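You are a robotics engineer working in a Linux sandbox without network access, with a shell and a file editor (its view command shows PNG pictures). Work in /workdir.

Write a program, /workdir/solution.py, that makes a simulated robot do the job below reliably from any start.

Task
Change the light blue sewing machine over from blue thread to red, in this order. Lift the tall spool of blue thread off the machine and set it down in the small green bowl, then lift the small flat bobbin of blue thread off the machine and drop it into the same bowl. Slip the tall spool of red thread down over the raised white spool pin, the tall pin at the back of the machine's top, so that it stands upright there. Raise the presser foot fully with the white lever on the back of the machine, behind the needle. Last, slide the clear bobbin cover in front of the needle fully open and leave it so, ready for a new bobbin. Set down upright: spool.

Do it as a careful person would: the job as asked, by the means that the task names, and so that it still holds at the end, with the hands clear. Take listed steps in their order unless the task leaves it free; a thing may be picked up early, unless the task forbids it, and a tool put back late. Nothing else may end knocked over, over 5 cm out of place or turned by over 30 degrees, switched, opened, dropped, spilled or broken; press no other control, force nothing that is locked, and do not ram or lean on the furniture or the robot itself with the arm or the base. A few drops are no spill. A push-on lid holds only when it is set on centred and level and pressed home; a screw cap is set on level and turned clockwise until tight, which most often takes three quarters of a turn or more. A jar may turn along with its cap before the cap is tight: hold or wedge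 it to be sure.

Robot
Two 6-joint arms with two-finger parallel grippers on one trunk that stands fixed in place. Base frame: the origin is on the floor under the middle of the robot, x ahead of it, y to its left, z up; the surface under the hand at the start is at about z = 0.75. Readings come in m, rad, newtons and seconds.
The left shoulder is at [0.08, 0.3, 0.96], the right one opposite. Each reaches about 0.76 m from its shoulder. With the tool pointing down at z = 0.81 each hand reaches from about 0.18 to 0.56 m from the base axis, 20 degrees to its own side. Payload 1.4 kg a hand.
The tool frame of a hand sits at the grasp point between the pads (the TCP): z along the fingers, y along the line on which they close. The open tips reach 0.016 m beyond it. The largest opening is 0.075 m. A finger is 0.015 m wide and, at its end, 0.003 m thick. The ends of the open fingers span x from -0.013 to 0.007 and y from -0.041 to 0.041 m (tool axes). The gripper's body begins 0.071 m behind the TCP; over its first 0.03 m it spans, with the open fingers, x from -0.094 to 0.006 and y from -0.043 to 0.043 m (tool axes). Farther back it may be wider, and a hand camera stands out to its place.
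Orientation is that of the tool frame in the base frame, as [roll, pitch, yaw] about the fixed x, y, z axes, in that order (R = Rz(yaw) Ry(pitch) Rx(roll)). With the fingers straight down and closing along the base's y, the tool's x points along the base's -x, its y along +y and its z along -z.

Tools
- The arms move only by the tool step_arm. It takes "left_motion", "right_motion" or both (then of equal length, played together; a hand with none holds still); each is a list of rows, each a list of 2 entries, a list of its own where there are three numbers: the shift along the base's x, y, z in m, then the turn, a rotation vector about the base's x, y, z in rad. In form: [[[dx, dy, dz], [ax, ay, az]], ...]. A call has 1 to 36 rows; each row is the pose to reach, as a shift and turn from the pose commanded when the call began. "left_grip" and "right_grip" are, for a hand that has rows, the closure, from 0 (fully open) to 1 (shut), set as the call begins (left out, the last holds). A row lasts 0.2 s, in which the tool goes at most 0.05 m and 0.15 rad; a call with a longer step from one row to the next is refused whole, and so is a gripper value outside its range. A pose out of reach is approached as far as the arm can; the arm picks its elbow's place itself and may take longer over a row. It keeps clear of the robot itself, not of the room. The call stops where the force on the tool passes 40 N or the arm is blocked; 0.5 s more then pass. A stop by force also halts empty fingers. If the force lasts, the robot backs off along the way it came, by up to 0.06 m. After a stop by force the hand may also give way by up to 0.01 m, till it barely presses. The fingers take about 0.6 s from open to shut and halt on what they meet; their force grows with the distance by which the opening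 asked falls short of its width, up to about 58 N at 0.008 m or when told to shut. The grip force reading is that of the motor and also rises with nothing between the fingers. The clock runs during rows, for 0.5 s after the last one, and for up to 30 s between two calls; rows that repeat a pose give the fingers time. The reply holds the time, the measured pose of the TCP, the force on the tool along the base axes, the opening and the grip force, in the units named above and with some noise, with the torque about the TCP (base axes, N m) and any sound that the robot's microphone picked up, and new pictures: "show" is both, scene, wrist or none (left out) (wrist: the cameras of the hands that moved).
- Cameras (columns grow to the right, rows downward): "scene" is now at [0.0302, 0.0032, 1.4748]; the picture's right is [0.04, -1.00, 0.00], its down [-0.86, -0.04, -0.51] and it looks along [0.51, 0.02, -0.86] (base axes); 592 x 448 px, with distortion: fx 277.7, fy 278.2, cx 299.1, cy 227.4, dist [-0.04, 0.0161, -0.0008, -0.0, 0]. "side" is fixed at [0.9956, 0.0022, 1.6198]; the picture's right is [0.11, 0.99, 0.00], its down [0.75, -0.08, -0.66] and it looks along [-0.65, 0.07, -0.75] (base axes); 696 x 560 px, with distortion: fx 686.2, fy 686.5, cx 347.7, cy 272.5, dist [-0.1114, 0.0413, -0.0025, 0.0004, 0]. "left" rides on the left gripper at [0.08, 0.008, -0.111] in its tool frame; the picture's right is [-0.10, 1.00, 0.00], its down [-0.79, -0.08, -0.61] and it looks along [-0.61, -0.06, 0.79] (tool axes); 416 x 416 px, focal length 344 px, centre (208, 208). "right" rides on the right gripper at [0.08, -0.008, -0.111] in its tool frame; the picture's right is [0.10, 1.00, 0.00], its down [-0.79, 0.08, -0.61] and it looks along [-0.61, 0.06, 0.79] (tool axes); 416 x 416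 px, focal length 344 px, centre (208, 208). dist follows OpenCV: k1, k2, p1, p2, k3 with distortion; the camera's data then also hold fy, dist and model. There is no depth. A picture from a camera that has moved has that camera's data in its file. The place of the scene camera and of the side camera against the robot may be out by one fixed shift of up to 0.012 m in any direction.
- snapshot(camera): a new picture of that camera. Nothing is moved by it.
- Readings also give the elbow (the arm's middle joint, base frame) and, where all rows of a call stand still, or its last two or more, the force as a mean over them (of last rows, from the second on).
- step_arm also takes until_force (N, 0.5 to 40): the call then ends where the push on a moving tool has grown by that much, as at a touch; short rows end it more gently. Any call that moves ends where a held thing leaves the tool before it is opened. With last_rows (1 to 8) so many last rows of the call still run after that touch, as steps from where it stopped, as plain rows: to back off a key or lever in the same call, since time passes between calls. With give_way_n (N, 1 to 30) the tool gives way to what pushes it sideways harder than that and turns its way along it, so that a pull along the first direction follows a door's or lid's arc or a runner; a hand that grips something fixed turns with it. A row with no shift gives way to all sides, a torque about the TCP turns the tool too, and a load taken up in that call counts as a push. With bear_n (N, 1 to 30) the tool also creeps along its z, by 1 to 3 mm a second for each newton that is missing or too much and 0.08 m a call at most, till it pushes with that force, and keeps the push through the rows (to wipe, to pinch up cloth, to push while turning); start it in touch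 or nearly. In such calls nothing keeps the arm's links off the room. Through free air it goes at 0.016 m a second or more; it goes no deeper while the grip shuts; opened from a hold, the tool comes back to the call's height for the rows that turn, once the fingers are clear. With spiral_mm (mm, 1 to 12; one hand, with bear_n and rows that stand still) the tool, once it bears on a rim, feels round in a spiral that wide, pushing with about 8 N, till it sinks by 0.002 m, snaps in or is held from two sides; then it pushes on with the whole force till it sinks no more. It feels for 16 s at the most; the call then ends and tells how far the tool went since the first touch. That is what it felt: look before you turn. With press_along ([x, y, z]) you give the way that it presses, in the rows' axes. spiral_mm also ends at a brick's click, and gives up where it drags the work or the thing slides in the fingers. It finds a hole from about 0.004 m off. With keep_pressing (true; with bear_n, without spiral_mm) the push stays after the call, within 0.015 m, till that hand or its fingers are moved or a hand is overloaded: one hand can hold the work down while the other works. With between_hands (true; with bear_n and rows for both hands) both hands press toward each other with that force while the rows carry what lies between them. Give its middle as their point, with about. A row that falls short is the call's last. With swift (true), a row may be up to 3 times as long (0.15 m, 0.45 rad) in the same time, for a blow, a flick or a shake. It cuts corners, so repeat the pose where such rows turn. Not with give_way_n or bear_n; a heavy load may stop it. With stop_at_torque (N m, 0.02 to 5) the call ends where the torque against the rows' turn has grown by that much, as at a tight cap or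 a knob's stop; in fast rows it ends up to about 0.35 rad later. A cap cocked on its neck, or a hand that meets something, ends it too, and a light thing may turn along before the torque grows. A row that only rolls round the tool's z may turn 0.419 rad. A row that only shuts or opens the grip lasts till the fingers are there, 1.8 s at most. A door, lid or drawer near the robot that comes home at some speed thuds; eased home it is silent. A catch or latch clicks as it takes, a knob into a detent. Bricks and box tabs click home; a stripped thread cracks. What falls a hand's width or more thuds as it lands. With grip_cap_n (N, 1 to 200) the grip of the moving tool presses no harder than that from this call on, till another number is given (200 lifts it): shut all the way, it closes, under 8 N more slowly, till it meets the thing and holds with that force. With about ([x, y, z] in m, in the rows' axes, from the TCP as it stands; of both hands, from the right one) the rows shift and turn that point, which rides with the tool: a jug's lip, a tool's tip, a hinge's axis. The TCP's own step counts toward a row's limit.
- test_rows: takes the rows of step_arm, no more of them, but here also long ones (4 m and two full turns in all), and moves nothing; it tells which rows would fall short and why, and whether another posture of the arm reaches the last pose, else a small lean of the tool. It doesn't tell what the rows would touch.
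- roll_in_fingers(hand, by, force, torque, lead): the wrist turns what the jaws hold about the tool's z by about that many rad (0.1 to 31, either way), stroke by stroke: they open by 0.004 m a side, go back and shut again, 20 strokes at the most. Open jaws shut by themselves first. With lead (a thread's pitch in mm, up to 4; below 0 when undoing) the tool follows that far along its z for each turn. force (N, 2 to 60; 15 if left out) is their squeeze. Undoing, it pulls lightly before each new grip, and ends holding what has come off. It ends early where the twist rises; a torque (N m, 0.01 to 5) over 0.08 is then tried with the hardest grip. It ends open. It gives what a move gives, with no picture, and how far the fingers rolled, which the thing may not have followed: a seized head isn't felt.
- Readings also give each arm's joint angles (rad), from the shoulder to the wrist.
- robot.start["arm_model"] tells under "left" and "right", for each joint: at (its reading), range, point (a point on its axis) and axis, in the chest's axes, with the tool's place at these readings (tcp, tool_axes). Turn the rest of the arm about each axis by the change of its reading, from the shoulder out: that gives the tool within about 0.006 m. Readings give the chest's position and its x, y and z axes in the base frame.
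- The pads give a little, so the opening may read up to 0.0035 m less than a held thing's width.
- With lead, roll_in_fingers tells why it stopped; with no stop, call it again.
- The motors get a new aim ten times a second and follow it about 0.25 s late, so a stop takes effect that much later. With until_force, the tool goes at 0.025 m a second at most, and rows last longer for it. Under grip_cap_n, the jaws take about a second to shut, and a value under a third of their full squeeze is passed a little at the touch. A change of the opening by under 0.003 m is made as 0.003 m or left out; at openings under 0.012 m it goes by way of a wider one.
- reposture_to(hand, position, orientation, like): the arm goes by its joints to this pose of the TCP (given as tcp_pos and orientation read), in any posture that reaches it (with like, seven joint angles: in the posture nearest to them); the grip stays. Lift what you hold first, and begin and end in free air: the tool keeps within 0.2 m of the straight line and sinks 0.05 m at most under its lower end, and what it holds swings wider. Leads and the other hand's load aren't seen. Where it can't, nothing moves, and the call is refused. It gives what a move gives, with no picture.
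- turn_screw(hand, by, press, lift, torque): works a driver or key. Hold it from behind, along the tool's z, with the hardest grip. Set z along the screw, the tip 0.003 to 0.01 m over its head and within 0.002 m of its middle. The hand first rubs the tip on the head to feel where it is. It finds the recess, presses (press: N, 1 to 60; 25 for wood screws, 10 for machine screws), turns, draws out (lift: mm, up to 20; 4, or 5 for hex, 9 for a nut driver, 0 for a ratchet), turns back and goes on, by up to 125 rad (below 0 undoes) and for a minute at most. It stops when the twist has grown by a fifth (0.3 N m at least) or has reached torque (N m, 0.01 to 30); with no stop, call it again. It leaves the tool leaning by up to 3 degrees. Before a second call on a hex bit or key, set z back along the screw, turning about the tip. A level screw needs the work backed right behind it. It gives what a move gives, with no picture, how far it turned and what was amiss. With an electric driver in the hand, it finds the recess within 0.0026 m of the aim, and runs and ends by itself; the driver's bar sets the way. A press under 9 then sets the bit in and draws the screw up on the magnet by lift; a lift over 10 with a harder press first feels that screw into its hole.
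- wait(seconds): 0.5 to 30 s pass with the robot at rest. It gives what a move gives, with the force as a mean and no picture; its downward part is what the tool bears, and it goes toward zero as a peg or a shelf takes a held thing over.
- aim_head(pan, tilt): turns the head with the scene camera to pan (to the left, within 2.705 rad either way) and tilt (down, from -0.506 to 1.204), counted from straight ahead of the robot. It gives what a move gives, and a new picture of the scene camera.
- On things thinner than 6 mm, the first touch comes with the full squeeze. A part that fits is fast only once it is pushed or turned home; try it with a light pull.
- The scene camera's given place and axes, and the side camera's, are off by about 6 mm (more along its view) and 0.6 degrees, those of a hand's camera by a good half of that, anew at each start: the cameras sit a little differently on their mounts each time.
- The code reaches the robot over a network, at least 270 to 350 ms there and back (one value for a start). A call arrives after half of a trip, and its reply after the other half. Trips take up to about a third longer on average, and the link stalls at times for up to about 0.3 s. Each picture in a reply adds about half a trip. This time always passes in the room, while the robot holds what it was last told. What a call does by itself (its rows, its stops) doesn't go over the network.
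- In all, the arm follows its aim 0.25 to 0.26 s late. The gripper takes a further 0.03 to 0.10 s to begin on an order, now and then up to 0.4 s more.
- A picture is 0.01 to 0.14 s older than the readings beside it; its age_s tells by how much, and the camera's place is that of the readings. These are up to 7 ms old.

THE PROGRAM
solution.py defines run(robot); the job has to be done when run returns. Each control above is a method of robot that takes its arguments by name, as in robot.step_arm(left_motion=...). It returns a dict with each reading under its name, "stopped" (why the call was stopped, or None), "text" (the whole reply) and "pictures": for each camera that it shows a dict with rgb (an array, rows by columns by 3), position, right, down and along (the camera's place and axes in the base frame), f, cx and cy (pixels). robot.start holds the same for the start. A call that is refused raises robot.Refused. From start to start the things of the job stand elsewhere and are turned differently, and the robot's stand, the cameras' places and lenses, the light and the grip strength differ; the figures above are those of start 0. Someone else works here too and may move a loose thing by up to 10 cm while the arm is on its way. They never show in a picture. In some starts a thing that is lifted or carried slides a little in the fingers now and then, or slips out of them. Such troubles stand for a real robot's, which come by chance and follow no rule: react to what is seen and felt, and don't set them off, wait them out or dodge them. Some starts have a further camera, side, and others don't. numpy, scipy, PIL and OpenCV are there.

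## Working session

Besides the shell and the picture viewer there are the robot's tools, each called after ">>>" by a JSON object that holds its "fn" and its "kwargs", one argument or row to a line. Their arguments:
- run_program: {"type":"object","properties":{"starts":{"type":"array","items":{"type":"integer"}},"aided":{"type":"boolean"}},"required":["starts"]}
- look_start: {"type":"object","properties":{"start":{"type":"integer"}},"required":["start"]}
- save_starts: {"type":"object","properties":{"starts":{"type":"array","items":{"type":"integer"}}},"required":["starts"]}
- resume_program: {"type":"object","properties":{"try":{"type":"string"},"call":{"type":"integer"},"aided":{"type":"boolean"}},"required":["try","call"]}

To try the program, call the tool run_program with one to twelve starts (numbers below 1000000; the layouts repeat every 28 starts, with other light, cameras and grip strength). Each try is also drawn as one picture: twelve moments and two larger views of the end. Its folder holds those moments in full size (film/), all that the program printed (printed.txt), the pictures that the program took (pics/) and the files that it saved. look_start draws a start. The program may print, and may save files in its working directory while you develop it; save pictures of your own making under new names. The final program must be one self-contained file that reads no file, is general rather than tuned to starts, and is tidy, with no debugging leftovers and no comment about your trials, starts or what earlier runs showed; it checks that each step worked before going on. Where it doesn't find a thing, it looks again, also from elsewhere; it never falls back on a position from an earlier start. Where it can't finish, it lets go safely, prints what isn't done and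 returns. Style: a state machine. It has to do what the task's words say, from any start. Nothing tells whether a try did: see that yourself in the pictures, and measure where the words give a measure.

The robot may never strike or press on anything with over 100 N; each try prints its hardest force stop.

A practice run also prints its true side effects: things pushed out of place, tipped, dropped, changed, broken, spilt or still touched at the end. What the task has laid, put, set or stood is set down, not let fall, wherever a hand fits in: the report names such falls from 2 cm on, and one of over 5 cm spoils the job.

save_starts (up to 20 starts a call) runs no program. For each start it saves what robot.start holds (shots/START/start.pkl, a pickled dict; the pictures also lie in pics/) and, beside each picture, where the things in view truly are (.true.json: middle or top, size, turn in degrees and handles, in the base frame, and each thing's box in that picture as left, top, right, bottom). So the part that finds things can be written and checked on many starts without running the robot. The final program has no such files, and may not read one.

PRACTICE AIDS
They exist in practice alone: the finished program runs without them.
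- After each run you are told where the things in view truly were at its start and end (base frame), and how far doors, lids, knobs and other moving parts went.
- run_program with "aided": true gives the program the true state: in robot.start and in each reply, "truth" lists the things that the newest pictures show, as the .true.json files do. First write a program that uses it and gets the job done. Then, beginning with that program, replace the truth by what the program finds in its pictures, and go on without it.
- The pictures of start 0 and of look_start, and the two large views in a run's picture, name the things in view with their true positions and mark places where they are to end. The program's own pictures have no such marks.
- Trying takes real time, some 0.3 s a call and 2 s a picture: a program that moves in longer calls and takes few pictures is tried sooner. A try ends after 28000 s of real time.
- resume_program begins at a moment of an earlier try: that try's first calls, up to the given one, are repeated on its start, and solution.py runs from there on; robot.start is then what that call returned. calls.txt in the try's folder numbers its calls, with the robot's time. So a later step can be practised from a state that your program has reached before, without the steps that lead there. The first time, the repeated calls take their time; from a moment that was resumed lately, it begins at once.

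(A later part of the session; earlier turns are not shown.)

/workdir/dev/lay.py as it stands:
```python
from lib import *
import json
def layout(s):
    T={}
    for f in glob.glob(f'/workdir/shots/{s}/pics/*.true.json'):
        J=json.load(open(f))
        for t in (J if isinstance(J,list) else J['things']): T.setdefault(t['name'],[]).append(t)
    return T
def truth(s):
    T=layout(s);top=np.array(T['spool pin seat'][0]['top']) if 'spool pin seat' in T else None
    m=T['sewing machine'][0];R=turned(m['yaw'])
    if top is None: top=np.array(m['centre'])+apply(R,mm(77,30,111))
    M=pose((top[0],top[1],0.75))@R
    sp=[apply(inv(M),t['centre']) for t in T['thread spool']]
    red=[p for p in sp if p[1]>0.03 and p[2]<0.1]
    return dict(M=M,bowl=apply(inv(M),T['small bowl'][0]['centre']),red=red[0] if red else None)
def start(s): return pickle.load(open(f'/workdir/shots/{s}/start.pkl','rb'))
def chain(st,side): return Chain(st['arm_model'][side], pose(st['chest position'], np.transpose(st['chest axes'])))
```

>>> {"fn": "run_program", "kwargs": {
  "starts": [144,172,200,228,99,100,101,102,103,104,105,106],
  "aided": true
}}

```text
start 144: the program ran to its end; ended at 458 s after 171 calls; force stops 0; side effects: none; picture: runs/034_start144/film.png
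truly, at the start (base frame, m): thread spool middle [0.554, 0.436, 1.008], turned 45.0 degrees; small bowl middle [0.439, 0.103, 0.773], turned -45.0 degrees; wound bobbin middle [0.584, 0.434, 0.996], turned 45.0 degrees; thread spool middle [0.494, 0.574, 0.772], turned 68.0 degrees; spool pin seat top [0.554, 0.436, 0.986], turned 45.0 degrees; presser foot lever middle [0.419, 0.361, 0.885], turned to -0.0 degrees (shut 0.0, open 55.0); bobbin cover middle [0.491, 0.291, 0.816], slid to 0.0 (shut 0.0, open 0.034); presser foot middle [0.451, 0.327, 0.843], slid to -0.0 (shut 0.0, open 0.008); tension dial middle [0.51, 0.292, 0.954], turned to 80.0 degrees (shut 0.0, open 160.0); sewing machine middle [0.521, 0.36, 0.875], turned 45.0 degrees; stitch dial middle [0.561, 0.321, 0.947], turned to 40.0 degrees (shut 0.0, open 280.0); accessory drawer middle [0.566, 0.375, 0.767], slid to 0.0 (shut 0.0, open 0.06); wound bobbin middle [0.612, 0.216, 0.756], turned 45.0 degrees; reverse lever middle [0.614, 0.384, 0.851], slid to -0.0 (shut 0.0, open 0.012); winder spindle middle [0.584, 0.434, 0.995], turned to -0.0 degrees (shut 0.0, open 360.0); power switch middle [0.639, 0.44, 0.853], slid to -0.0 (shut 0.0, open 0.01)
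truly, at the end (base frame, m): thread spool middle [0.44, 0.1, 0.779], turned -39.0 degrees; small bowl middle [0.439, 0.103, 0.773], turned -45.0 degrees; wound bobbin middle [0.425, 0.117, 0.764], turned 1.0 degrees; thread spool middle [0.554, 0.437, 1.008], turned 82.0 degrees; spool pin seat top [0.554, 0.436, 0.986], turned 45.0 degrees; presser foot lever middle [0.418, 0.361, 0.913], turned to 54.9 degrees (shut 0.0, open 55.0); bobbin cover middle [0.515, 0.267, 0.816], slid to 0.034 (shut 0.0, open 0.034); tension dial middle [0.51, 0.291, 0.954], turned to 80.0 degrees (shut 0.0, open 160.0); needle bar middle [0.462, 0.319, 0.873], slid to 0.0002 (shut 0.0, open 0.022); presser foot middle [0.451, 0.327, 0.851], slid to 0.0078 (shut 0.0, open 0.008); stitch dial middle [0.561, 0.321, 0.947], turned to 40.0 degrees (shut 0.0, open 280.0); spool pin middle [0.554, 0.436, 1.01], slid to 0.0317 (shut 0.0, open 0.032); sewing machine middle [0.521, 0.36, 0.875], turned 45.0 degrees; winder spindle middle [0.584, 0.434, 0.995], turned to 0.0 degrees (shut 0.0, open 360.0); handwheel middle [0.624, 0.464, 0.94], turned to -0.0 degrees (shut 0.0, open 360.0); reverse lever middle [0.614, 0.384, 0.851], slid to -0.0 (shut 0.0, open 0.012)
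truly, parts that move: presser foot lever turns from 0 (shut) to 55 (open) degrees: -0 at the start, -0 to 55 on the way, 54.9 at the end; bobbin cover slides from 0 (shut) to 34 (open) mm: 0 at the start, 0 to 34 on the way, 34 at the end; presser foot slides from 0 (shut) to 8 (open) mm: -0 at the start, -0 to 7.8 on the way, 7.8 at the end; tension dial turns from 0 (shut) to 160 (open) degrees: 80 at the start, 80 to 80 on the way, 80 at the end; stitch dial turns from 0 (shut) to 280 (open) degrees: 40 at the start, 40 to 40 on the way, 40 at the end; accessory drawer slides from 0 (shut) to 60 (open) mm: 0 at the start, 0 to 0 on the way, 0 at the end; reverse lever slides from 0 (shut) to 12 (open) mm: -0 at the start, -0 to -0 on the way, -0 at the end; winder spindle turns from 0 (shut) to 360 (open) degrees: -0 at the start, -0 to 0.1 on the way, 0 at the end

start 172: the program ran to its end; ended at 450 s after 167 calls; force stops 0; side effects: none; picture: runs/034_start172/film.png
truly, at the start (base frame, m): thread spool middle [0.554, 0.436, 1.008], turned 45.0 degrees; small bowl middle [0.439, 0.103, 0.773], turned -45.0 degrees; wound bobbin middle [0.584, 0.434, 0.996], turned 45.0 degrees; thread spool middle [0.494, 0.574, 0.772], turned 68.0 degrees; spool pin seat top [0.554, 0.436, 0.986], turned 45.0 degrees; presser foot lever middle [0.419, 0.361, 0.885], turned to -0.0 degrees (shut 0.0, open 55.0); bobbin cover middle [0.491, 0.291, 0.816], slid to 0.0 (shut 0.0, open 0.034); presser foot middle [0.451, 0.327, 0.843], slid to -0.0 (shut 0.0, open 0.008); tension dial middle [0.51, 0.292, 0.954], turned to 80.0 degrees (shut 0.0, open 160.0); sewing machine middle [0.521, 0.36, 0.875], turned 45.0 degrees; stitch dial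 middle [0.561, 0.321, 0.947], turned to 40.0 degrees (shut 0.0, open 280.0); accessory drawer middle [0.566, 0.375, 0.767], slid to 0.0 (shut 0.0, open 0.06); wound bobbin middle [0.612, 0.216, 0.756], turned 45.0 degrees; reverse lever middle [0.614, 0.384, 0.851], slid to -0.0 (shut 0.0, open 0.012); winder spindle middle [0.584, 0.434, 0.995], turned to -0.0 degrees (shut 0.0, open 360.0); power switch middle [0.639, 0.44, 0.853], slid to -0.0 (shut 0.0, open 0.01)
truly, at the end (base frame, m): thread spool middle [0.44, 0.097, 0.779], turned -38.0 degrees; small bowl middle [0.439, 0.103, 0.773], turned -45.0 degrees; wound bobbin middle [0.426, 0.118, 0.763], turned -7.0 degrees; thread spool middle [0.553, 0.436, 1.008], turned 79.0 degrees; spool pin seat top [0.554, 0.436, 0.986], turned 45.0 degrees; presser foot lever middle [0.418, 0.361, 0.913], turned to 54.9 degrees (shut 0.0, open 55.0); bobbin cover middle [0.515, 0.267, 0.816], slid to 0.034 (shut 0.0, open 0.034); tension dial middle [0.51, 0.292, 0.954], turned to 80.0 degrees (shut 0.0, open 160.0); needle bar middle [0.462, 0.319, 0.873], slid to 0.0003 (shut 0.0, open 0.022); presser foot middle [0.451, 0.327, 0.851], slid to 0.0078 (shut 0.0, open 0.008); stitch dial middle [0.561, 0.321, 0.947], turned to 40.0 degrees (shut 0.0, open 280.0); spool pin middle [0.554, 0.436, 1.01], slid to 0.032 (shut 0.0, open 0.032); sewing machine middle [0.521, 0.36, 0.875], turned 45.0 degrees; winder spindle middle [0.584, 0.434, 0.995], turned to 0.5 degrees (shut 0.0, open 360.0); handwheel middle [0.624, 0.464, 0.94], turned to -0.0 degrees (shut 0.0, open 360.0); reverse lever middle [0.614, 0.384, 0.851], slid to -0.0 (shut 0.0, open 0.012)
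truly, parts that move: presser foot lever turns from 0 (shut) to 55 (open) degrees: -0 at the start, -0 to 55 on the way, 54.9 at the end; bobbin cover slides from 0 (shut) to 34 (open) mm: 0 at the start, 0 to 34 on the way, 34 at the end; presser foot slides from 0 (shut) to 8 (open) mm: -0 at the start, -0 to 7.8 on the way, 7.8 at the end; tension dial turns from 0 (shut) to 160 (open) degrees: 80 at the start, 80 to 80 on the way, 80 at the end; stitch dial turns from 0 (shut) to 280 (open) degrees: 40 at the start, 40 to 40 on the way, 40 at the end; accessory drawer slides from 0 (shut) to 60 (open) mm: 0 at the start, 0 to 0 on the way, 0 at the end; reverse lever slides from 0 (shut) to 12 (open) mm: -0 at the start, -0 to -0 on the way, -0 at the end; winder spindle turns from 0 (shut) to 360 (open) degrees: -0 at the start, -0.1 to 0.5 on the way, 0.5 at the end

start 200: the program ran to its end; ended at 422 s after 160 calls; force stops 0; side effects: none; picture: runs/034_start200/film.png
truly, at the start (base frame, m): thread spool middle [0.554, 0.436, 1.008], turned 45.0 degrees; small bowl middle [0.439, 0.103, 0.773], turned -45.0 degrees; wound bobbin middle [0.584, 0.434, 0.996], turned 45.0 degrees; thread spool middle [0.494, 0.574, 0.772], turned 68.0 degrees; spool pin seat top [0.554, 0.436, 0.986], turned 45.0 degrees; presser foot lever middle [0.419, 0.361, 0.885], turned to -0.0 degrees (shut 0.0, open 55.0); bobbin cover middle [0.491, 0.291, 0.816], slid to 0.0 (shut 0.0, open 0.034); presser foot middle [0.451, 0.327, 0.843], slid to -0.0 (shut 0.0, open 0.008); tension dial middle [0.51, 0.292, 0.954], turned to 80.0 degrees (shut 0.0, open 160.0); sewing machine middle [0.521, 0.36, 0.875], turned 45.0 degrees; stitch dial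 middle [0.561, 0.321, 0.947], turned to 40.0 degrees (shut 0.0, open 280.0); accessory drawer middle [0.566, 0.375, 0.767], slid to 0.0 (shut 0.0, open 0.06); wound bobbin middle [0.612, 0.216, 0.756], turned 45.0 degrees; spool pin middle [0.554, 0.436, 1.01], slid to 0.032 (shut 0.0, open 0.032); reverse lever middle [0.614, 0.384, 0.851], slid to -0.0 (shut 0.0, open 0.012); winder spindle middle [0.584, 0.434, 0.995], turned to -0.0 degrees (shut 0.0, open 360.0)
truly, at the end (base frame, m): thread spool middle [0.442, 0.103, 0.779], turned 44.0 degrees; small bowl middle [0.439, 0.103, 0.773], turned -45.0 degrees; wound bobbin middle [0.424, 0.118, 0.765], turned -4.0 degrees; thread spool middle [0.553, 0.437, 1.008], turned 79.0 degrees; spool pin seat top [0.553, 0.436, 0.986], turned 45.0 degrees; presser foot lever middle [0.418, 0.36, 0.913], turned to 54.9 degrees (shut 0.0, open 55.0); bobbin cover middle [0.516, 0.266, 0.816], slid to 0.034 (shut 0.0, open 0.034); tension dial middle [0.511, 0.291, 0.954], turned to 80.0 degrees (shut 0.0, open 160.0); needle bar middle [0.462, 0.318, 0.873], slid to 0.0003 (shut 0.0, open 0.022); presser foot middle [0.452, 0.326, 0.851], slid to 0.0078 (shut 0.0, open 0.008); stitch dial middle [0.562, 0.321, 0.947], turned to 40.0 degrees (shut 0.0, open 280.0); spool pin middle [0.553, 0.436, 1.01], slid to 0.0317 (shut 0.0, open 0.032); sewing machine middle [0.521, 0.359, 0.875], turned 45.0 degrees; winder spindle middle [0.584, 0.434, 0.995], turned to 0.1 degrees (shut 0.0, open 360.0); handwheel middle [0.624, 0.464, 0.94], turned to -0.0 degrees (shut 0.0, open 360.0); reverse lever middle [0.614, 0.384, 0.851], slid to -0.0 (shut 0.0, open 0.012)
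truly, parts that move: presser foot lever turns from 0 (shut) to 55 (open) degrees: -0 at the start, -0 to 55 on the way, 54.9 at the end; bobbin cover slides from 0 (shut) to 34 (open) mm: 0 at the start, 0 to 34 on the way, 34 at the end; presser foot slides from 0 (shut) to 8 (open) mm: -0 at the start, -0 to 7.8 on the way, 7.8 at the end; tension dial turns from 0 (shut) to 160 (open) degrees: 80 at the start, 80 to 80 on the way, 80 at the end; stitch dial turns from 0 (shut) to 280 (open) degrees: 40 at the start, 40 to 40 on the way, 40 at the end; accessory drawer slides from 0 (shut) to 60 (open) mm: 0 at the start, 0 to 0 on the way, 0 at the end; spool pin slides from 0 (shut) to 32 (open) mm: 32 at the start, 31.7 to 32 on the way, 31.7 at the end; reverse lever slides from 0 (shut) to 12 (open) mm: -0 at the start, -0 to -0 on the way, -0 at the end

start 228: the program ran to its end; ended at 431 s after 163 calls; force stops 0; side effects: none; picture: runs/034_start228/film.png
truly, at the start (base frame, m): thread spool middle [0.554, 0.436, 1.008], turned 45.0 degrees; small bowl middle [0.439, 0.103, 0.773], turned -45.0 degrees; wound bobbin middle [0.584, 0.434, 0.996], turned 45.0 degrees; thread spool middle [0.494, 0.574, 0.772], turned 68.0 degrees; spool pin seat top [0.554, 0.436, 0.986], turned 45.0 degrees; presser foot lever middle [0.419, 0.361, 0.885], turned to -0.0 degrees (shut 0.0, open 55.0); bobbin cover middle [0.491, 0.291, 0.816], slid to 0.0 (shut 0.0, open 0.034); presser foot middle [0.451, 0.327, 0.843], slid to -0.0 (shut 0.0, open 0.008); sewing machine middle [0.521, 0.36, 0.875], turned 45.0 degrees; stitch dial middle [0.561, 0.321, 0.947], turned to 40.0 degrees (shut 0.0, open 280.0); wound bobbin middle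 [0.612, 0.216, 0.756], turned 45.0 degrees; winder spindle middle [0.584, 0.434, 0.995], turned to -0.0 degrees (shut 0.0, open 360.0); power switch middle [0.639, 0.44, 0.853], slid to -0.0 (shut 0.0, open 0.01); handwheel middle [0.624, 0.464, 0.94], turned to -0.0 degrees (shut 0.0, open 360.0); power plug middle [0.611, 0.479, 0.802], turned 135.0 degrees; pedal plug middle [0.639, 0.448, 0.809], turned 135.0 degrees
truly, at the end (base frame, m): thread spool middle [0.441, 0.103, 0.779], turned 36.0 degrees; small bowl middle [0.439, 0.103, 0.773], turned -45.0 degrees; wound bobbin middle [0.425, 0.121, 0.765], turned 16.0 degrees; thread spool middle [0.553, 0.436, 1.008], turned 79.0 degrees; spool pin seat top [0.554, 0.436, 0.986], turned 45.0 degrees; presser foot lever middle [0.418, 0.361, 0.913], turned to 54.9 degrees (shut 0.0, open 55.0); bobbin cover middle [0.515, 0.267, 0.816], slid to 0.034 (shut 0.0, open 0.034); tension dial middle [0.51, 0.291, 0.954], turned to 80.0 degrees (shut 0.0, open 160.0); needle bar middle [0.462, 0.318, 0.873], slid to 0.0002 (shut 0.0, open 0.022); presser foot middle [0.451, 0.327, 0.851], slid to 0.0078 (shut 0.0, open 0.008); stitch dial middle [0.561, 0.321, 0.947], turned to 40.0 degrees (shut 0.0, open 280.0); spool pin middle [0.554, 0.436, 1.01], slid to 0.032 (shut 0.0, open 0.032); sewing machine middle [0.521, 0.36, 0.875], turned 45.0 degrees; winder spindle middle [0.584, 0.434, 0.995], turned to 0.1 degrees (shut 0.0, open 360.0); handwheel middle [0.624, 0.464, 0.94], turned to 0.0 degrees (shut 0.0, open 360.0); reverse lever middle [0.614, 0.384, 0.851], slid to -0.0 (shut 0.0, open 0.012)
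truly, parts that move: presser foot lever turns from 0 (shut) to 55 (open) degrees: -0 at the start, -0 to 55 on the way, 54.9 at the end; bobbin cover slides from 0 (shut) to 34 (open) mm: 0 at the start, 0 to 34 on the way, 34 at the end; presser foot slides from 0 (shut) to 8 (open) mm: -0 at the start, -0 to 7.8 on the way, 7.8 at the end; stitch dial turns from 0 (shut) to 280 (open) degrees: 40 at the start, 40 to 40 on the way, 40 at the end; winder spindle turns from 0 (shut) to 360 (open) degrees: -0 at the start, -0.1 to 0.1 on the way, 0.1 at the end; power switch slides from 0 (shut) to 10 (open) mm: -0 at the start, -0 to -0 on the way, -0 at the end; handwheel turns from 0 (shut) to 360 (open) degrees: -0 at the start, -0 to -0 on the way, 0 at the end; tension dial turns from 0 (shut) to 160 (open) degrees: 80 at the start, 80 to 80 on the way, 80 at the end

start 99: the program ran to its end; ended at 515 s after 185 calls; force stops 0; side effects: none; picture: runs/034_start99/film.png
truly, at the start (base frame, m): thread spool middle [0.65, -0.033, 1.008], turned 0.0 degrees; small bowl middle [0.29, -0.074, 0.773], turned 137.0 degrees; wound bobbin middle [0.67, -0.056, 0.996], turned 0.0 degrees; thread spool middle [0.674, 0.1, 0.772], turned -102.0 degrees; spool pin seat top [0.65, -0.033, 0.986], turned 0.0 degrees; presser foot lever middle [0.501, 0.009, 0.885], turned to -0.0 degrees (shut 0.0, open 55.0); bobbin cover middle [0.503, -0.091, 0.816], slid to 0.0 (shut 0.0, open 0.034); empty bobbin middle [0.545, -0.35, 0.756], turned 0.0 degrees; wound bobbin middle [0.535, -0.23, 0.756], turned 0.0 degrees; stitch dial middle [0.574, -0.12, 0.947], turned to 40.0 degrees (shut 0.0, open 280.0); presser foot middle [0.5, -0.038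, 0.843], slid to -0.0 (shut 0.0, open 0.008); dotted cotton patch middle [0.602, -0.486, 0.751], its own corners [[0.539, -0.574, 0.751], [0.667, -0.568, 0.751], [0.662, -0.401, 0.751], [0.535, -0.408, 0.752]], 100% lying open; sewing machine middle [0.573, -0.063, 0.875], turned 0.0 degrees; reverse lever middle [0.655, -0.113, 0.851], slid to -0.0 (shut 0.0, open 0.012); accessory drawer middle [0.615, -0.085, 0.767], slid to 0.0 (shut 0.0, open 0.06); thread spool middle [0.725, -0.34, 0.772], turned 0.0 degrees
truly, at the end (base frame, m): thread spool middle [0.287, -0.071, 0.779], turned 87.0 degrees; small bowl middle [0.29, -0.074, 0.773], turned 137.0 degrees; wound bobbin middle [0.288, -0.095, 0.765], turned 38.0 degrees; thread spool middle [0.65, -0.034, 1.008], turned -122.0 degrees; spool pin seat top [0.65, -0.033, 0.986], turned 0.0 degrees; presser foot lever middle [0.501, 0.01, 0.913], turned to 54.9 degrees (shut 0.0, open 55.0); bobbin cover middle [0.503, -0.125, 0.816], slid to 0.034 (shut 0.0, open 0.034); tension dial middle [0.517, -0.105, 0.954], turned to 80.0 degrees (shut 0.0, open 160.0); stitch dial middle [0.574, -0.12, 0.947], turned to 40.0 degrees (shut 0.0, open 280.0); needle bar middle [0.502, -0.051, 0.873], slid to 0.0003 (shut 0.0, open 0.022); wound bobbin middle [0.535, -0.23, 0.756], turned 0.0 degrees; presser foot middle [0.5, -0.038, 0.851], slid to 0.0078 (shut 0.0, open 0.008); empty bobbin middle [0.545, -0.35, 0.756], turned 0.0 degrees; sewing machine middle [0.573, -0.064, 0.875], turned 0.0 degrees
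truly, parts that move: presser foot lever turns from 0 (shut) to 55 (open) degrees: -0 at the start, -0 to 55 on the way, 54.9 at the end; bobbin cover slides from 0 (shut) to 34 (open) mm: 0 at the start, 0 to 34 on the way, 34 at the end; stitch dial turns from 0 (shut) to 280 (open) degrees: 40 at the start, 40 to 40 on the way, 40 at the end; presser foot slides from 0 (shut) to 8 (open) mm: -0 at the start, -0 to 7.8 on the way, 7.8 at the end; reverse lever slides from 0 (shut) to 12 (open) mm: -0 at the start, -0 to -0 on the way, -0 at the end; accessory drawer slides from 0 (shut) to 60 (open) mm: 0 at the start, 0 to 0 on the way, 0 at the end; winder spindle turns from 0 (shut) to 360 (open) degrees: -0 at the start, -0.8 to -0 on the way, -0.3 at the end; handwheel turns from 0 (shut) to 360 (open) degrees: -0 at the start, -0 to -0 on the way, -0 at the end

start 100: the program ran to its end; ended at 593 s after 220 calls; force stops 0; side effects: none; picture: runs/034_start100/film.png
truly, at the start (base frame, m): thread spool middle [0.65, -0.083, 1.008], turned 0.0 degrees; small bowl middle [0.337, -0.112, 0.773], turned -92.0 degrees; wound bobbin middle [0.67, -0.106, 0.996], turned 0.0 degrees; thread spool middle [0.71, 0.055, 0.772], turned -80.0 degrees; spool pin seat top [0.65, -0.083, 0.986], turned 0.0 degrees; presser foot lever middle [0.501, -0.041, 0.885], turned to -0.0 degrees (shut 0.0, open 55.0); bobbin cover middle [0.503, -0.141, 0.816], slid to 0.0 (shut 0.0, open 0.034); wound bobbin middle [0.535, -0.28, 0.756], turned 0.0 degrees; stitch dial middle [0.574, -0.17, 0.947], turned to 40.0 degrees (shut 0.0, open 280.0); presser foot middle [0.5, -0.088, 0.843], slid to -0.0 (shut 0.0, open 0.008); sewing machine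 middle [0.573, -0.113, 0.875], turned 0.0 degrees; accessory drawer middle [0.615, -0.135, 0.767], slid to 0.0 (shut 0.0, open 0.06); dotted cotton patch middle [0.602, -0.536, 0.751], its own corners [[0.539, -0.624, 0.751], [0.667, -0.618, 0.751], [0.662, -0.451, 0.751], [0.535, -0.458, 0.752]], 100% lying open; power switch middle [0.713, -0.141, 0.853], slid to -0.0 (shut 0.0, open 0.01); thread spool middle [0.725, -0.39, 0.772], turned 0.0 degrees; pedal plug middle [0.718, -0.135, 0.809], turned 90.0 degrees
truly, at the end (base frame, m): thread spool middle [0.337, -0.11, 0.779], turned 41.0 degrees; small bowl middle [0.337, -0.112, 0.773], turned -92.0 degrees; wound bobbin middle [0.336, -0.133, 0.763], turned -49.0 degrees; thread spool middle [0.651, -0.083, 1.008], turned -142.0 degrees; spool pin seat top [0.65, -0.083, 0.986], turned 0.0 degrees; presser foot lever middle [0.501, -0.04, 0.913], turned to 54.9 degrees (shut 0.0, open 55.0); bobbin cover middle [0.503, -0.175, 0.816], slid to 0.034 (shut 0.0, open 0.034); tension dial middle [0.517, -0.155, 0.954], turned to 80.0 degrees (shut 0.0, open 160.0); stitch dial middle [0.574, -0.17, 0.947], turned to 40.0 degrees (shut 0.0, open 280.0); needle bar middle [0.502, -0.101, 0.873], slid to 0.0003 (shut 0.0, open 0.022); presser foot middle [0.5, -0.088, 0.851], slid to 0.0078 (shut 0.0, open 0.008); wound bobbin middle [0.535, -0.28, 0.756], turned 0.0 degrees; sewing machine middle [0.573, -0.114, 0.875], turned 0.0 degrees; empty bobbin middle [0.545, -0.4, 0.756], turned 0.0 degrees; winder spindle middle [0.67, -0.106, 0.995], turned to -0.7 degrees (shut 0.0, open 360.0); reverse lever middle [0.655, -0.163, 0.851], slid to -0.0 (shut 0.0, open 0.012)
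truly, parts that move: presser foot lever turns from 0 (shut) to 55 (open) degrees: -0 at the start, -0 to 55 on the way, 54.9 at the end; bobbin cover slides from 0 (shut) to 34 (open) mm: 0 at the start, 0 to 34 on the way, 34 at the end; stitch dial turns from 0 (shut) to 280 (open) degrees: 40 at the start, 40 to 40 on the way, 40 at the end; presser foot slides from 0 (shut) to 8 (open) mm: -0 at the start, -0 to 7.8 on the way, 7.8 at the end; accessory drawer slides from 0 (shut) to 60 (open) mm: 0 at the start, 0 to 0 on the way, 0 at the end; power switch slides from 0 (shut) to 10 (open) mm: -0 at the start, -0 to -0 on the way, -0 at the end; handwheel turns from 0 (shut) to 360 (open) degrees: -0 at the start, -0 to -0 on the way, -0 at the end; tension dial turns from 0 (shut) to 160 (open) degrees: 80 at the start, 80 to 80 on the way, 80 at the end

start 101: the program ran to its end; ended at 534 s after 187 calls; force stops 0; side effects: none; picture: runs/034_start101/film.png
truly, at the start (base frame, m): thread spool middle [0.65, 0.017, 1.008], turned 0.0 degrees; small bowl middle [0.337, 0.009, 0.773], turned -10.0 degrees; wound bobbin middle [0.67, -0.006, 0.996], turned 0.0 degrees; thread spool middle [0.693, 0.082, 0.772], turned 153.0 degrees; spool pin seat top [0.65, 0.017, 0.986], turned 0.0 degrees; presser foot lever middle [0.501, 0.059, 0.885], turned to -0.0 degrees (shut 0.0, open 55.0); bobbin cover middle [0.503, -0.041, 0.816], slid to 0.0 (shut 0.0, open 0.034); empty bobbin middle [0.545, -0.3, 0.756], turned 0.0 degrees; wound bobbin middle [0.535, -0.18, 0.756], turned 0.0 degrees; dotted cotton patch middle [0.602, -0.436, 0.751], its own corners [[0.539, -0.524, 0.751], [0.667, -0.518, 0.751], [0.662, -0.351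, 0.751], [0.535, -0.358, 0.752]], 100% lying open; stitch dial middle [0.574, -0.07, 0.947], turned to 40.0 degrees (shut 0.0, open 280.0); presser foot middle [0.5, 0.012, 0.843], slid to -0.0 (shut 0.0, open 0.008); thread spool middle [0.725, -0.29, 0.772], turned 0.0 degrees; sewing machine middle [0.573, -0.013, 0.875], turned 0.0 degrees; accessory drawer middle [0.615, -0.035, 0.767], slid to 0.0 (shut 0.0, open 0.06); button middle [0.6, -0.61, 0.752], turned 160.0 degrees
truly, at the end (base frame, m): thread spool middle [0.341, 0.007, 0.779], turned -62.0 degrees; small bowl middle [0.337, 0.009, 0.773], turned -9.0 degrees; wound bobbin middle [0.338, -0.018, 0.766], turned 44.0 degrees; thread spool middle [0.649, 0.018, 1.008], turned 173.0 degrees; spool pin seat top [0.65, 0.017, 0.986], turned 0.0 degrees; presser foot lever middle [0.501, 0.06, 0.913], turned to 54.9 degrees (shut 0.0, open 55.0); bobbin cover middle [0.503, -0.075, 0.816], slid to 0.034 (shut 0.0, open 0.034); tension dial middle [0.517, -0.055, 0.954], turned to 80.0 degrees (shut 0.0, open 160.0); stitch dial middle [0.574, -0.07, 0.947], turned to 40.0 degrees (shut 0.0, open 280.0); empty bobbin middle [0.545, -0.3, 0.756], turned 0.0 degrees; wound bobbin middle [0.535, -0.18, 0.756], turned 0.0 degrees; needle bar middle [0.502, -0.001, 0.873], slid to 0.0003 (shut 0.0, open 0.022); presser foot middle [0.5, 0.012, 0.851], slid to 0.0078 (shut 0.0, open 0.008)
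truly, parts that move: presser foot lever turns from 0 (shut) to 55 (open) degrees: -0 at the start, -0 to 55 on the way, 54.9 at the end; bobbin cover slides from 0 (shut) to 34 (open) mm: 0 at the start, 0 to 34 on the way, 34 at the end; stitch dial turns from 0 (shut) to 280 (open) degrees: 40 at the start, 40 to 40 on the way, 40 at the end; presser foot slides from 0 (shut) to 8 (open) mm: -0 at the start, -0 to 7.8 on the way, 7.8 at the end; accessory drawer slides from 0 (shut) to 60 (open) mm: 0 at the start, 0 to 0 on the way, 0 at the end; spool pin slides from 0 (shut) to 32 (open) mm: 32 at the start, 32 to 32 on the way, 32 at the end; winder spindle turns from 0 (shut) to 360 (open) degrees: -0 at the start, -0.5 to -0 on the way, -0.4 at the end; handwheel turns from 0 (shut) to 360 (open) degrees: -0 at the start, -0 to -0 on the way, -0 at the end

start 102: the program ran to its end; ended at 615 s after 208 calls; force stops 0; side effects: none; picture: runs/034_start102/film.png
truly, at the start (base frame, m): thread spool middle [0.65, -0.033, 1.008], turned 0.0 degrees; small bowl middle [0.312, -0.165, 0.773], turned -45.0 degrees; wound bobbin middle [0.67, -0.056, 0.996], turned 0.0 degrees; thread spool middle [0.668, 0.121, 0.772], turned -82.0 degrees; spool pin seat top [0.65, -0.033, 0.986], turned 0.0 degrees; presser foot lever middle [0.501, 0.009, 0.885], turned to -0.0 degrees (shut 0.0, open 55.0); empty bobbin middle [0.545, -0.35, 0.756], turned 0.0 degrees; wound bobbin middle [0.535, -0.23, 0.756], turned 0.0 degrees; stitch dial middle [0.574, -0.12, 0.947], turned to 40.0 degrees (shut 0.0, open 280.0); presser foot middle [0.5, -0.038, 0.843], slid to -0.0 (shut 0.0, open 0.008); dotted cotton patch middle [0.602,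 -0.486, 0.751], its own corners [[0.539, -0.574, 0.751], [0.667, -0.568, 0.751], [0.662, -0.401, 0.751], [0.535, -0.408, 0.752]], 100% lying open; sewing machine middle [0.573, -0.063, 0.875], turned 0.0 degrees; reverse lever middle [0.655, -0.113, 0.851], slid to -0.0 (shut 0.0, open 0.012); accessory drawer middle [0.615, -0.085, 0.767], slid to 0.0 (shut 0.0, open 0.06); thread spool middle [0.725, -0.34, 0.772], turned 0.0 degrees; power switch middle [0.713, -0.091, 0.853], slid to -0.0 (shut 0.0, open 0.01)
truly, at the end (base frame, m): thread spool middle [0.309, -0.161, 0.779], turned 31.0 degrees; small bowl middle [0.312, -0.165, 0.773], turned -45.0 degrees; wound bobbin middle [0.31, -0.183, 0.763], turned 51.0 degrees; thread spool middle [0.649, -0.033, 1.008], turned -95.0 degrees; spool pin seat top [0.65, -0.033, 0.986], turned 0.0 degrees; presser foot lever middle [0.501, 0.01, 0.913], turned to 54.9 degrees (shut 0.0, open 55.0); bobbin cover middle [0.503, -0.125, 0.816], slid to 0.034 (shut 0.0, open 0.034); tension dial middle [0.517, -0.105, 0.954], turned to 80.0 degrees (shut 0.0, open 160.0); stitch dial middle [0.574, -0.12, 0.947], turned to 40.0 degrees (shut 0.0, open 280.0); needle bar middle [0.502, -0.051, 0.873], slid to 0.0003 (shut 0.0, open 0.022); presser foot middle [0.5, -0.038, 0.851], slid to 0.0078 (shut 0.0, open 0.008); wound bobbin middle [0.535, -0.23, 0.756], turned 0.0 degrees; empty bobbin middle [0.545, -0.35, 0.756], turned 0.0 degrees; sewing machine middle [0.573, -0.064, 0.875], turned 0.0 degrees
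truly, parts that move: presser foot lever turns from 0 (shut) to 55 (open) degrees: -0 at the start, -0 to 55 on the way, 54.9 at the end; stitch dial turns from 0 (shut) to 280 (open) degrees: 40 at the start, 40 to 40 on the way, 40 at the end; presser foot slides from 0 (shut) to 8 (open) mm: -0 at the start, -0 to 7.8 on the way, 7.8 at the end; reverse lever slides from 0 (shut) to 12 (open) mm: -0 at the start, -0 to -0 on the way, -0 at the end; accessory drawer slides from 0 (shut) to 60 (open) mm: 0 at the start, 0 to 0 on the way, 0 at the end; power switch slides from 0 (shut) to 10 (open) mm: -0 at the start, -0 to -0 on the way, -0 at the end; handwheel turns from 0 (shut) to 360 (open) degrees: -0 at the start, -0 to -0 on the way, -0 at the end; bobbin cover slides from 0 (shut) to 34 (open) mm: 0 at the start, 0 to 34 on the way, 34 at the end

start 103: the program ran to its end; ended at 696 s after 244 calls; force stops 0; side effects: none; picture: runs/034_start103/film.png
truly, at the start (base frame, m): thread spool middle [0.7, 0.017, 1.008], turned 0.0 degrees; small bowl middle [0.358, -0.058, 0.773], turned -171.0 degrees; wound bobbin middle [0.72, -0.006, 0.996], turned 0.0 degrees; thread spool middle [0.762, 0.137, 0.772], turned 33.0 degrees; spool pin seat top [0.7, 0.017, 0.986], turned 0.0 degrees; presser foot lever middle [0.551, 0.059, 0.885], turned to -0.0 degrees (shut 0.0, open 55.0); bobbin cover middle [0.553, -0.041, 0.816], slid to 0.0 (shut 0.0, open 0.034); empty bobbin middle [0.595, -0.3, 0.756], turned 0.0 degrees; wound bobbin middle [0.585, -0.18, 0.756], turned 0.0 degrees; tension dial middle [0.567, -0.054, 0.954], turned to 80.0 degrees (shut 0.0, open 160.0); dotted cotton patch middle [0.652, -0.436, 0.751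], its own corners [[0.589, -0.524, 0.751], [0.717, -0.518, 0.751], [0.712, -0.351, 0.751], [0.585, -0.358, 0.752]], 100% lying open; presser foot middle [0.55, 0.012, 0.843], slid to -0.0 (shut 0.0, open 0.008); stitch dial middle [0.624, -0.07, 0.947], turned to 40.0 degrees (shut 0.0, open 280.0); sewing machine middle [0.623, -0.013, 0.875], turned 0.0 degrees; reverse lever middle [0.705, -0.063, 0.851], slid to -0.0 (shut 0.0, open 0.012); thread spool middle [0.775, -0.29, 0.772], turned 0.0 degrees
truly, at the end (base frame, m): thread spool middle [0.356, -0.057, 0.779], turned 80.0 degrees; small bowl middle [0.358, -0.058, 0.773], turned -171.0 degrees; wound bobbin middle [0.358, -0.081, 0.765], turned 44.0 degrees; thread spool middle [0.701, 0.016, 1.008], turned -13.0 degrees; spool pin seat top [0.7, 0.017, 0.986], turned 0.0 degrees; presser foot lever middle [0.551, 0.06, 0.913], turned to 54.9 degrees (shut 0.0, open 55.0); bobbin cover middle [0.553, -0.075, 0.816], slid to 0.034 (shut 0.0, open 0.034); tension dial middle [0.567, -0.055, 0.954], turned to 80.0 degrees (shut 0.0, open 160.0); stitch dial middle [0.624, -0.07, 0.947], turned to 40.0 degrees (shut 0.0, open 280.0); empty bobbin middle [0.595, -0.3, 0.756], turned 0.0 degrees; presser foot middle [0.55, 0.012, 0.851], slid to 0.0078 (shut 0.0, open 0.008); needle bar middle [0.552, -0.001, 0.873], slid to 0.0004 (shut 0.0, open 0.022); wound bobbin middle [0.585, -0.18, 0.756], turned 0.0 degrees
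truly, parts that move: presser foot lever turns from 0 (shut) to 55 (open) degrees: -0 at the start, -0 to 55 on the way, 54.9 at the end; bobbin cover slides from 0 (shut) to 34 (open) mm: 0 at the start, 0 to 34 on the way, 34 at the end; tension dial turns from 0 (shut) to 160 (open) degrees: 80 at the start, 80 to 80 on the way, 80 at the end; presser foot slides from 0 (shut) to 8 (open) mm: -0 at the start, -0 to 7.8 on the way, 7.8 at the end; stitch dial turns from 0 (shut) to 280 (open) degrees: 40 at the start, 40 to 40 on the way, 40 at the end; reverse lever slides from 0 (shut) to 12 (open) mm: -0 at the start, -0 to -0 on the way, -0 at the end; handwheel turns from 0 (shut) to 360 (open) degrees: -0 at the start, -0 to -0 on the way, 0 at the end; accessory drawer slides from 0 (shut) to 60 (open) mm: 0 at the start, 0 to 0 on the way, 0 at the end
GRASP: the red spool is not where it was

start 104: the program ran to its end; ended at 628 s after 226 calls; force stops 0; side effects: none; picture: runs/034_start104/film.png
truly, at the start (base frame, m): thread spool middle [0.7, -0.033, 1.008], turned 0.0 degrees; small bowl middle [0.337, -0.227, 0.773], turned 165.0 degrees; wound bobbin middle [0.72, -0.056, 0.996], turned 0.0 degrees; thread spool middle [0.741, 0.046, 0.772], turned 154.0 degrees; spool pin seat top [0.7, -0.033, 0.986], turned 0.0 degrees; presser foot lever middle [0.551, 0.009, 0.885], turned to -0.0 degrees (shut 0.0, open 55.0); bobbin cover middle [0.553, -0.091, 0.816], slid to 0.0 (shut 0.0, open 0.034); wound bobbin middle [0.585, -0.23, 0.756], turned 0.0 degrees; empty bobbin middle [0.595, -0.35, 0.756], turned 0.0 degrees; tension dial middle [0.567, -0.104, 0.954], turned to 80.0 degrees (shut 0.0, open 160.0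); stitch dial middle [0.624, -0.12, 0.947], turned to 40.0 degrees (shut 0.0, open 280.0); presser foot middle [0.55, -0.038, 0.843], slid to -0.0 (shut 0.0, open 0.008); sewing machine middle [0.623, -0.063, 0.875], turned 0.0 degrees; dotted cotton patch middle [0.652, -0.486, 0.751], its own corners [[0.589, -0.574, 0.751], [0.717, -0.568, 0.751], [0.712, -0.401, 0.751], [0.585, -0.408, 0.752]], 100% lying open; reverse lever middle [0.705, -0.113, 0.851], slid to -0.0 (shut 0.0, open 0.012); accessory drawer middle [0.665, -0.085, 0.767], slid to 0.0 (shut 0.0, open 0.06)
truly, at the end (base frame, m): thread spool middle [0.337, -0.223, 0.779], turned 28.0 degrees; small bowl middle [0.337, -0.227, 0.773], turned 165.0 degrees; wound bobbin middle [0.314, -0.216, 0.766], turned -72.0 degrees; thread spool middle [0.699, -0.033, 1.008], turned 125.0 degrees; spool pin seat top [0.7, -0.033, 0.986], turned 0.0 degrees; presser foot lever middle [0.551, 0.01, 0.913], turned to 54.9 degrees (shut 0.0, open 55.0); bobbin cover middle [0.553, -0.125, 0.816], slid to 0.034 (shut 0.0, open 0.034); tension dial middle [0.567, -0.105, 0.954], turned to 80.0 degrees (shut 0.0, open 160.0); stitch dial middle [0.624, -0.12, 0.947], turned to 40.0 degrees (shut 0.0, open 280.0); needle bar middle [0.552, -0.051, 0.873], slid to 0.0003 (shut 0.0, open 0.022); presser foot middle [0.55, -0.038, 0.851], slid to 0.0078 (shut 0.0, open 0.008); wound bobbin middle [0.585, -0.23, 0.756], turned 0.0 degrees; empty bobbin middle [0.595, -0.35, 0.756], turned 0.0 degrees
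truly, parts that move: presser foot lever turns from 0 (shut) to 55 (open) degrees: -0 at the start, -0 to 55 on the way, 54.9 at the end; bobbin cover slides from 0 (shut) to 34 (open) mm: 0 at the start, 0 to 34 on the way, 34 at the end; tension dial turns from 0 (shut) to 160 (open) degrees: 80 at the start, 80 to 80 on the way, 80 at the end; stitch dial turns from 0 (shut) to 280 (open) degrees: 40 at the start, 40 to 40 on the way, 40 at the end; presser foot slides from 0 (shut) to 8 (open) mm: -0 at the start, -0 to 7.8 on the way, 7.8 at the end; reverse lever slides from 0 (shut) to 12 (open) mm: -0 at the start, -0 to -0 on the way, -0 at the end; accessory drawer slides from 0 (shut) to 60 (open) mm: 0 at the start, 0 to 0 on the way, 0 at the end; winder spindle turns from 0 (shut) to 360 (open) degrees: -0 at the start, -0 to 0.2 on the way, 0.2 at the end
GRASP: the blue spool is not where it was

start 105: the program ran to its end; ended at 529 s after 191 calls; force stops 0; side effects: none; picture: runs/034_start105/film.png
truly, at the start (base frame, m): thread spool middle [0.65, -0.083, 1.008], turned 0.0 degrees; small bowl middle [0.318, -0.114, 0.773], turned -45.0 degrees; wound bobbin middle [0.67, -0.106, 0.996], turned 0.0 degrees; thread spool middle [0.668, 0.019, 0.772], turned 143.0 degrees; spool pin seat top [0.65, -0.083, 0.986], turned 0.0 degrees; presser foot lever middle [0.501, -0.041, 0.885], turned to -0.0 degrees (shut 0.0, open 55.0); bobbin cover middle [0.503, -0.141, 0.816], slid to 0.0 (shut 0.0, open 0.034); wound bobbin middle [0.535, -0.28, 0.756], turned 0.0 degrees; tension dial middle [0.517, -0.154, 0.954], turned to 80.0 degrees (shut 0.0, open 160.0); empty bobbin middle [0.545, -0.4, 0.756], turned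 0.0 degrees; stitch dial middle [0.574, -0.17, 0.947], turned to 40.0 degrees (shut 0.0, open 280.0); presser foot middle [0.5, -0.088, 0.843], slid to -0.0 (shut 0.0, open 0.008); sewing machine middle [0.573, -0.113, 0.875], turned 0.0 degrees; reverse lever middle [0.655, -0.163, 0.851], slid to -0.0 (shut 0.0, open 0.012); accessory drawer middle [0.615, -0.135, 0.767], slid to 0.0 (shut 0.0, open 0.06); dotted cotton patch middle [0.602, -0.536, 0.751], its own corners [[0.539, -0.624, 0.751], [0.667, -0.618, 0.751], [0.662, -0.451, 0.751], [0.535, -0.458, 0.752]], 100% lying open
truly, at the end (base frame, m): thread spool middle [0.317, -0.117, 0.779], turned 68.0 degrees; small bowl middle [0.318, -0.114, 0.773], turned -45.0 degrees; wound bobbin middle [0.317, -0.135, 0.767], turned 0.0 degrees; thread spool middle [0.649, -0.082, 1.008], turned 153.0 degrees; spool pin seat top [0.65, -0.083, 0.986], turned 0.0 degrees; presser foot lever middle [0.501, -0.04, 0.913], turned to 54.9 degrees (shut 0.0, open 55.0); bobbin cover middle [0.503, -0.175, 0.816], slid to 0.034 (shut 0.0, open 0.034); tension dial middle [0.517, -0.155, 0.954], turned to 80.0 degrees (shut 0.0, open 160.0); stitch dial middle [0.574, -0.17, 0.947], turned to 40.0 degrees (shut 0.0, open 280.0); needle bar middle [0.502, -0.101, 0.873], slid to 0.0002 (shut 0.0, open 0.022); presser foot middle [0.5, -0.088, 0.851], slid to 0.0078 (shut 0.0, open 0.008); wound bobbin middle [0.535, -0.28, 0.756], turned 0.0 degrees; sewing machine middle [0.573, -0.114, 0.875], turned 0.0 degrees; empty bobbin middle [0.545, -0.4, 0.756], turned 0.0 degrees; winder spindle middle [0.67, -0.106, 0.995], turned to -1.9 degrees (shut 0.0, open 360.0); reverse lever middle [0.655, -0.163, 0.851], slid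 to -0.0 (shut 0.0, open 0.012)
truly, parts that move: presser foot lever turns from 0 (shut) to 55 (open) degrees: -0 at the start, -0 to 55 on the way, 54.9 at the end; bobbin cover slides from 0 (shut) to 34 (open) mm: 0 at the start, 0 to 34 on the way, 34 at the end; tension dial turns from 0 (shut) to 160 (open) degrees: 80 at the start, 80 to 80 on the way, 80 at the end; stitch dial turns from 0 (shut) to 280 (open) degrees: 40 at the start, 40 to 40 on the way, 40 at the end; presser foot slides from 0 (shut) to 8 (open) mm: -0 at the start, -0 to 7.8 on the way, 7.8 at the end; reverse lever slides from 0 (shut) to 12 (open) mm: -0 at the start, -0 to -0 on the way, -0 at the end; accessory drawer slides from 0 (shut) to 60 (open) mm: 0 at the start, 0 to 0 on the way, 0 at the end; handwheel turns from 0 (shut) to 360 (open) degrees: -0 at the start, -0 to -0 on the way, 0 at the end

start 106: the program ran to its end; ended at 604 s after 201 calls; force stops 0; side effects: none; picture: runs/034_start106/film.png
truly, at the start (base frame, m): thread spool middle [0.65, -0.033, 1.008], turned 0.0 degrees; small bowl middle [0.313, -0.071, 0.773], turned 179.0 degrees; wound bobbin middle [0.67, -0.056, 0.996], turned 0.0 degrees; thread spool middle [0.679, 0.035, 0.772], turned 163.0 degrees; spool pin seat top [0.65, -0.033, 0.986], turned 0.0 degrees; presser foot lever middle [0.501, 0.009, 0.885], turned to -0.0 degrees (shut 0.0, open 55.0); bobbin cover middle [0.503, -0.091, 0.816], slid to 0.0 (shut 0.0, open 0.034); empty bobbin middle [0.545, -0.35, 0.756], turned 0.0 degrees; wound bobbin middle [0.535, -0.23, 0.756], turned 0.0 degrees; stitch dial middle [0.574, -0.12, 0.947], turned to 40.0 degrees (shut 0.0, open 280.0); presser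 foot middle [0.5, -0.038, 0.843], slid to -0.0 (shut 0.0, open 0.008); dotted cotton patch middle [0.602, -0.486, 0.751], its own corners [[0.539, -0.574, 0.751], [0.667, -0.568, 0.751], [0.662, -0.401, 0.751], [0.535, -0.408, 0.752]], 100% lying open; sewing machine middle [0.573, -0.063, 0.875], turned 0.0 degrees; thread spool middle [0.725, -0.34, 0.772], turned 0.0 degrees; winder spindle middle [0.67, -0.056, 0.995], turned to -0.0 degrees (shut 0.0, open 360.0); pedal plug middle [0.718, -0.085, 0.809], turned 90.0 degrees
truly, at the end (base frame, m): thread spool middle [0.313, -0.067, 0.779], turned 15.0 degrees; small bowl middle [0.313, -0.071, 0.773], turned 179.0 degrees; wound bobbin middle [0.31, -0.089, 0.763], turned -54.0 degrees; thread spool middle [0.649, -0.033, 1.008], turned 153.0 degrees; spool pin seat top [0.65, -0.033, 0.986], turned 0.0 degrees; presser foot lever middle [0.501, 0.01, 0.913], turned to 54.9 degrees (shut 0.0, open 55.0); bobbin cover middle [0.503, -0.125, 0.816], slid to 0.034 (shut 0.0, open 0.034); tension dial middle [0.517, -0.105, 0.954], turned to 80.0 degrees (shut 0.0, open 160.0); stitch dial middle [0.574, -0.12, 0.947], turned to 40.0 degrees (shut 0.0, open 280.0); needle bar middle [0.502, -0.051, 0.873], slid to 0.0003 (shut 0.0, open 0.022); presser foot middle [0.5, -0.038, 0.851], slid to 0.0078 (shut 0.0, open 0.008); wound bobbin middle [0.535, -0.23, 0.756], turned 0.0 degrees; empty bobbin middle [0.545, -0.35, 0.756], turned 0.0 degrees; sewing machine middle [0.573, -0.064, 0.875], turned 0.0 degrees
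truly, parts that move: presser foot lever turns from 0 (shut) to 55 (open) degrees: -0 at the start, -0 to 55 on the way, 54.9 at the end; bobbin cover slides from 0 (shut) to 34 (open) mm: 0 at the start, 0 to 34 on the way, 34 at the end; stitch dial turns from 0 (shut) to 280 (open) degrees: 40 at the start, 40 to 40 on the way, 40 at the end; presser foot slides from 0 (shut) to 8 (open) mm: -0 at the start, -0 to 7.8 on the way, 7.8 at the end; winder spindle turns from 0 (shut) to 360 (open) degrees: -0 at the start, -0.1 to -0 on the way, -0.1 at the end; handwheel turns from 0 (shut) to 360 (open) degrees: -0 at the start, -0 to -0 on the way, 0 at the end; tension dial turns from 0 (shut) to 160 (open) degrees: 80 at the start, 80 to 80 on the way, 80 at the end; reverse lever slides from 0 (shut) to 12 (open) mm: -0 at the start, -0 to -0 on the way, -0 at the end
```

```bash
cd /workdir; for s in 103 104; do echo == $s; grep -B9 -A6 "not where it was" runs/034_start$s/out.txt | cut -c1-170; done; for d in runs/034_*; do echo -n "$d aims: "; grep -c "=> offset" $d/out.txt; done
```

```text
== 103
== FIND #133 t=782
  #136 gap 74.6
  #137 l look 74 0.73 ok moved [ 0.   0.5  0.2  0.1 -0.1  0.1] at [-226.1   45.3  350.8] h-28 p54
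    recognise red spool 42 0.88 [-96.7 -35.2 236. ] guess [-96.9 -34.1 236. ] 
== GRASP #137 t=788
  #140 gap 44.5
  #141 l look 46 0.94 ok moved [-1.1  0.2  0.9  0.   0.   0. ] at [-125.7   -3.2  278.7] h-50 p8
    recognise red spool 0 0.00 None guess [-96.7 -35.2 236. ] 
    recognise red spool 33 0.69 [-40.7 -28.9 232.4] guess [-48.9 -21.1 236. ] 
GRASP: the red spool is not where it was
== RECOVER #141 t=805
== FIND #141 t=805
  #144 gap 74.6
  #145 l look 105 0.78 ok moved [-0.5  0.1  0.   0.   0.   0. ] at [-182.4   49.4  329.6] h-26 p47
    recognise red spool 12 0.32 None guess [-40.7 -28.9 232.4] 
    recognise red spool 38 0.83 [-28.6 -35.1 236.6] guess [-31.9 -32.6 236. ] 
== 104
== FIND #57 t=391
  #60 gap 74.9
  #61 l look 78 0.68 ok moved [-0.2 -0.8 -0.  -0.1  0.  -0.1] at [-244.5   27.1  322.8] h-35 p46
    recognise blue spool 54 0.95 [-162.7  -39.1  236. ] guess [-165.3  -39.5  236. ] 
== GRASP #61 t=400
  #65 gap 44.0
  #66 r look 144 0.79 ok moved [ 0.1 -1.1  0.2  0.   0.1 -0. ] at [-178.4  -65.2  312.4] h50 p40
    recognise blue spool 0 0.00 None guess [-162.7  -39.1  236. ] 
    recognise blue spool 68 0.94 [-135.2  -50.2  236.2] guess [-136.9  -52.2  236. ] 
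GRASP: the blue spool is not where it was
== RECOVER #66 t=433
== FIND #66 t=433
  #69 gap 75.0
  #70 r look 107 0.89 ok moved [-0.1 -0.1  0.1  0.   0.   0. ] at [-223.9  -90.4  333.5] h21 p53
    recognise blue spool 52 0.93 [-135.2  -50.1  236. ] guess [-135.2  -50.2  236.2] 
== GRASP #70 t=441
runs/034_start100 aims: 17
runs/034_start101 aims: 4
runs/034_start102 aims: 5
runs/034_start103 aims: 13
runs/034_start104 aims: 6
runs/034_start105 aims: 6
runs/034_start106 aims: 4
runs/034_start144 aims: 8
runs/034_start172 aims: 7
runs/034_start200 aims: 4
runs/034_start228 aims: 6
runs/034_start99 aims: 4
```

```bash
cd /workdir/dev && (python fake.py 20,27,19 0,-2,-4,-6,-8 > /tmp/a.txt &) ; python fake.py 23,14,3 -4,-6,-8,6,9; sleep 45; cat /tmp/a.txt; grep -h "offsets left" ../runs/03[234]*/out.txt | awk '{gsub(/[\[\]]/," ");print $6}' | sort -n | tr '\n' ' '
```

```text
23 -4.0 L via4 4.2(inf) h-30 p-0 g3 20s | R direct 5.0(5.0) h45 p-0 g3 2s | L via4 11.7(inf) h-20 p27 g5 15s
23 -6.0 L via4 6.1(inf) h-30 p-0 g0 17s | R direct 5.2(5.2) h45 p-0 g3 1s | L direct inf(inf) h0 p-0 g0 16s
23 -8.0 L direct inf(inf) h0 p-0 g0 19s | L direct inf(inf) h0 p-0 g0 21s | L direct inf(inf) h0 p-0 g0 16s
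23 6.0 L via4 3.4(inf) h-30 p-0 g2 24s | R direct 4.8(4.8) h45 p-0 g3 2s | L via4 5.3(inf) h-20 p30 g3 25s
23 9.0 L via4 3.4(inf) h-30 p-0 g2 20s | R direct 4.8(4.8) h45 p-0 g3 2s | L via4 5.3(inf) h-20 p30 g3 24s
14 -4.0 L via4 3.5(inf) h-30 p-0 g2 25s | R direct 6.4(6.4) h50 p-0 g4 2s | L via4 5.7(inf) h-10 p28 g4 20s
14 -6.0 L via4 3.7(inf) h-30 p-0 g2 21s | L direct inf(inf) h0 p-0 g0 17s | L via4 10.6(inf) h-10 p26 g5 13s
14 -8.0 L via4 4.6(inf) h-30 p-0 g0 19s | L direct inf(inf) h0 p-0 g0 16s | L direct inf(inf) h0 p-0 g0 15s
14 6.0 L via4 3.3(inf) h-20 p4 g2 23s | R direct 5.0(5.0) h45 p6 g3 1s | L via4 3.8(inf) h-10 p33 g2 20s
14 9.0 L via4 3.3(inf) h-20 p8 g2 21s | R direct 5.0(5.0) h45 p6 g3 3s | L via4 3.8(inf) h-10 p33 g2 21s
3 -4.0 R direct 5.3(5.3) h20 p27 g4 3s | R direct 4.9(4.9) h45 p6 g3 2s | L via4 6.1(inf) h-40 p28 g4 21s
3 -6.0 L via4 3.6(10.4) h-30 p-0 g2 19s | R direct 4.9(4.9) h45 p-0 g3 2s | L via4 10.5(inf) h-30 p27 g5 28s
Still running in the background as job /tmp/bash_jobs.1000/9a8b2a13707f (pid 10555).
```

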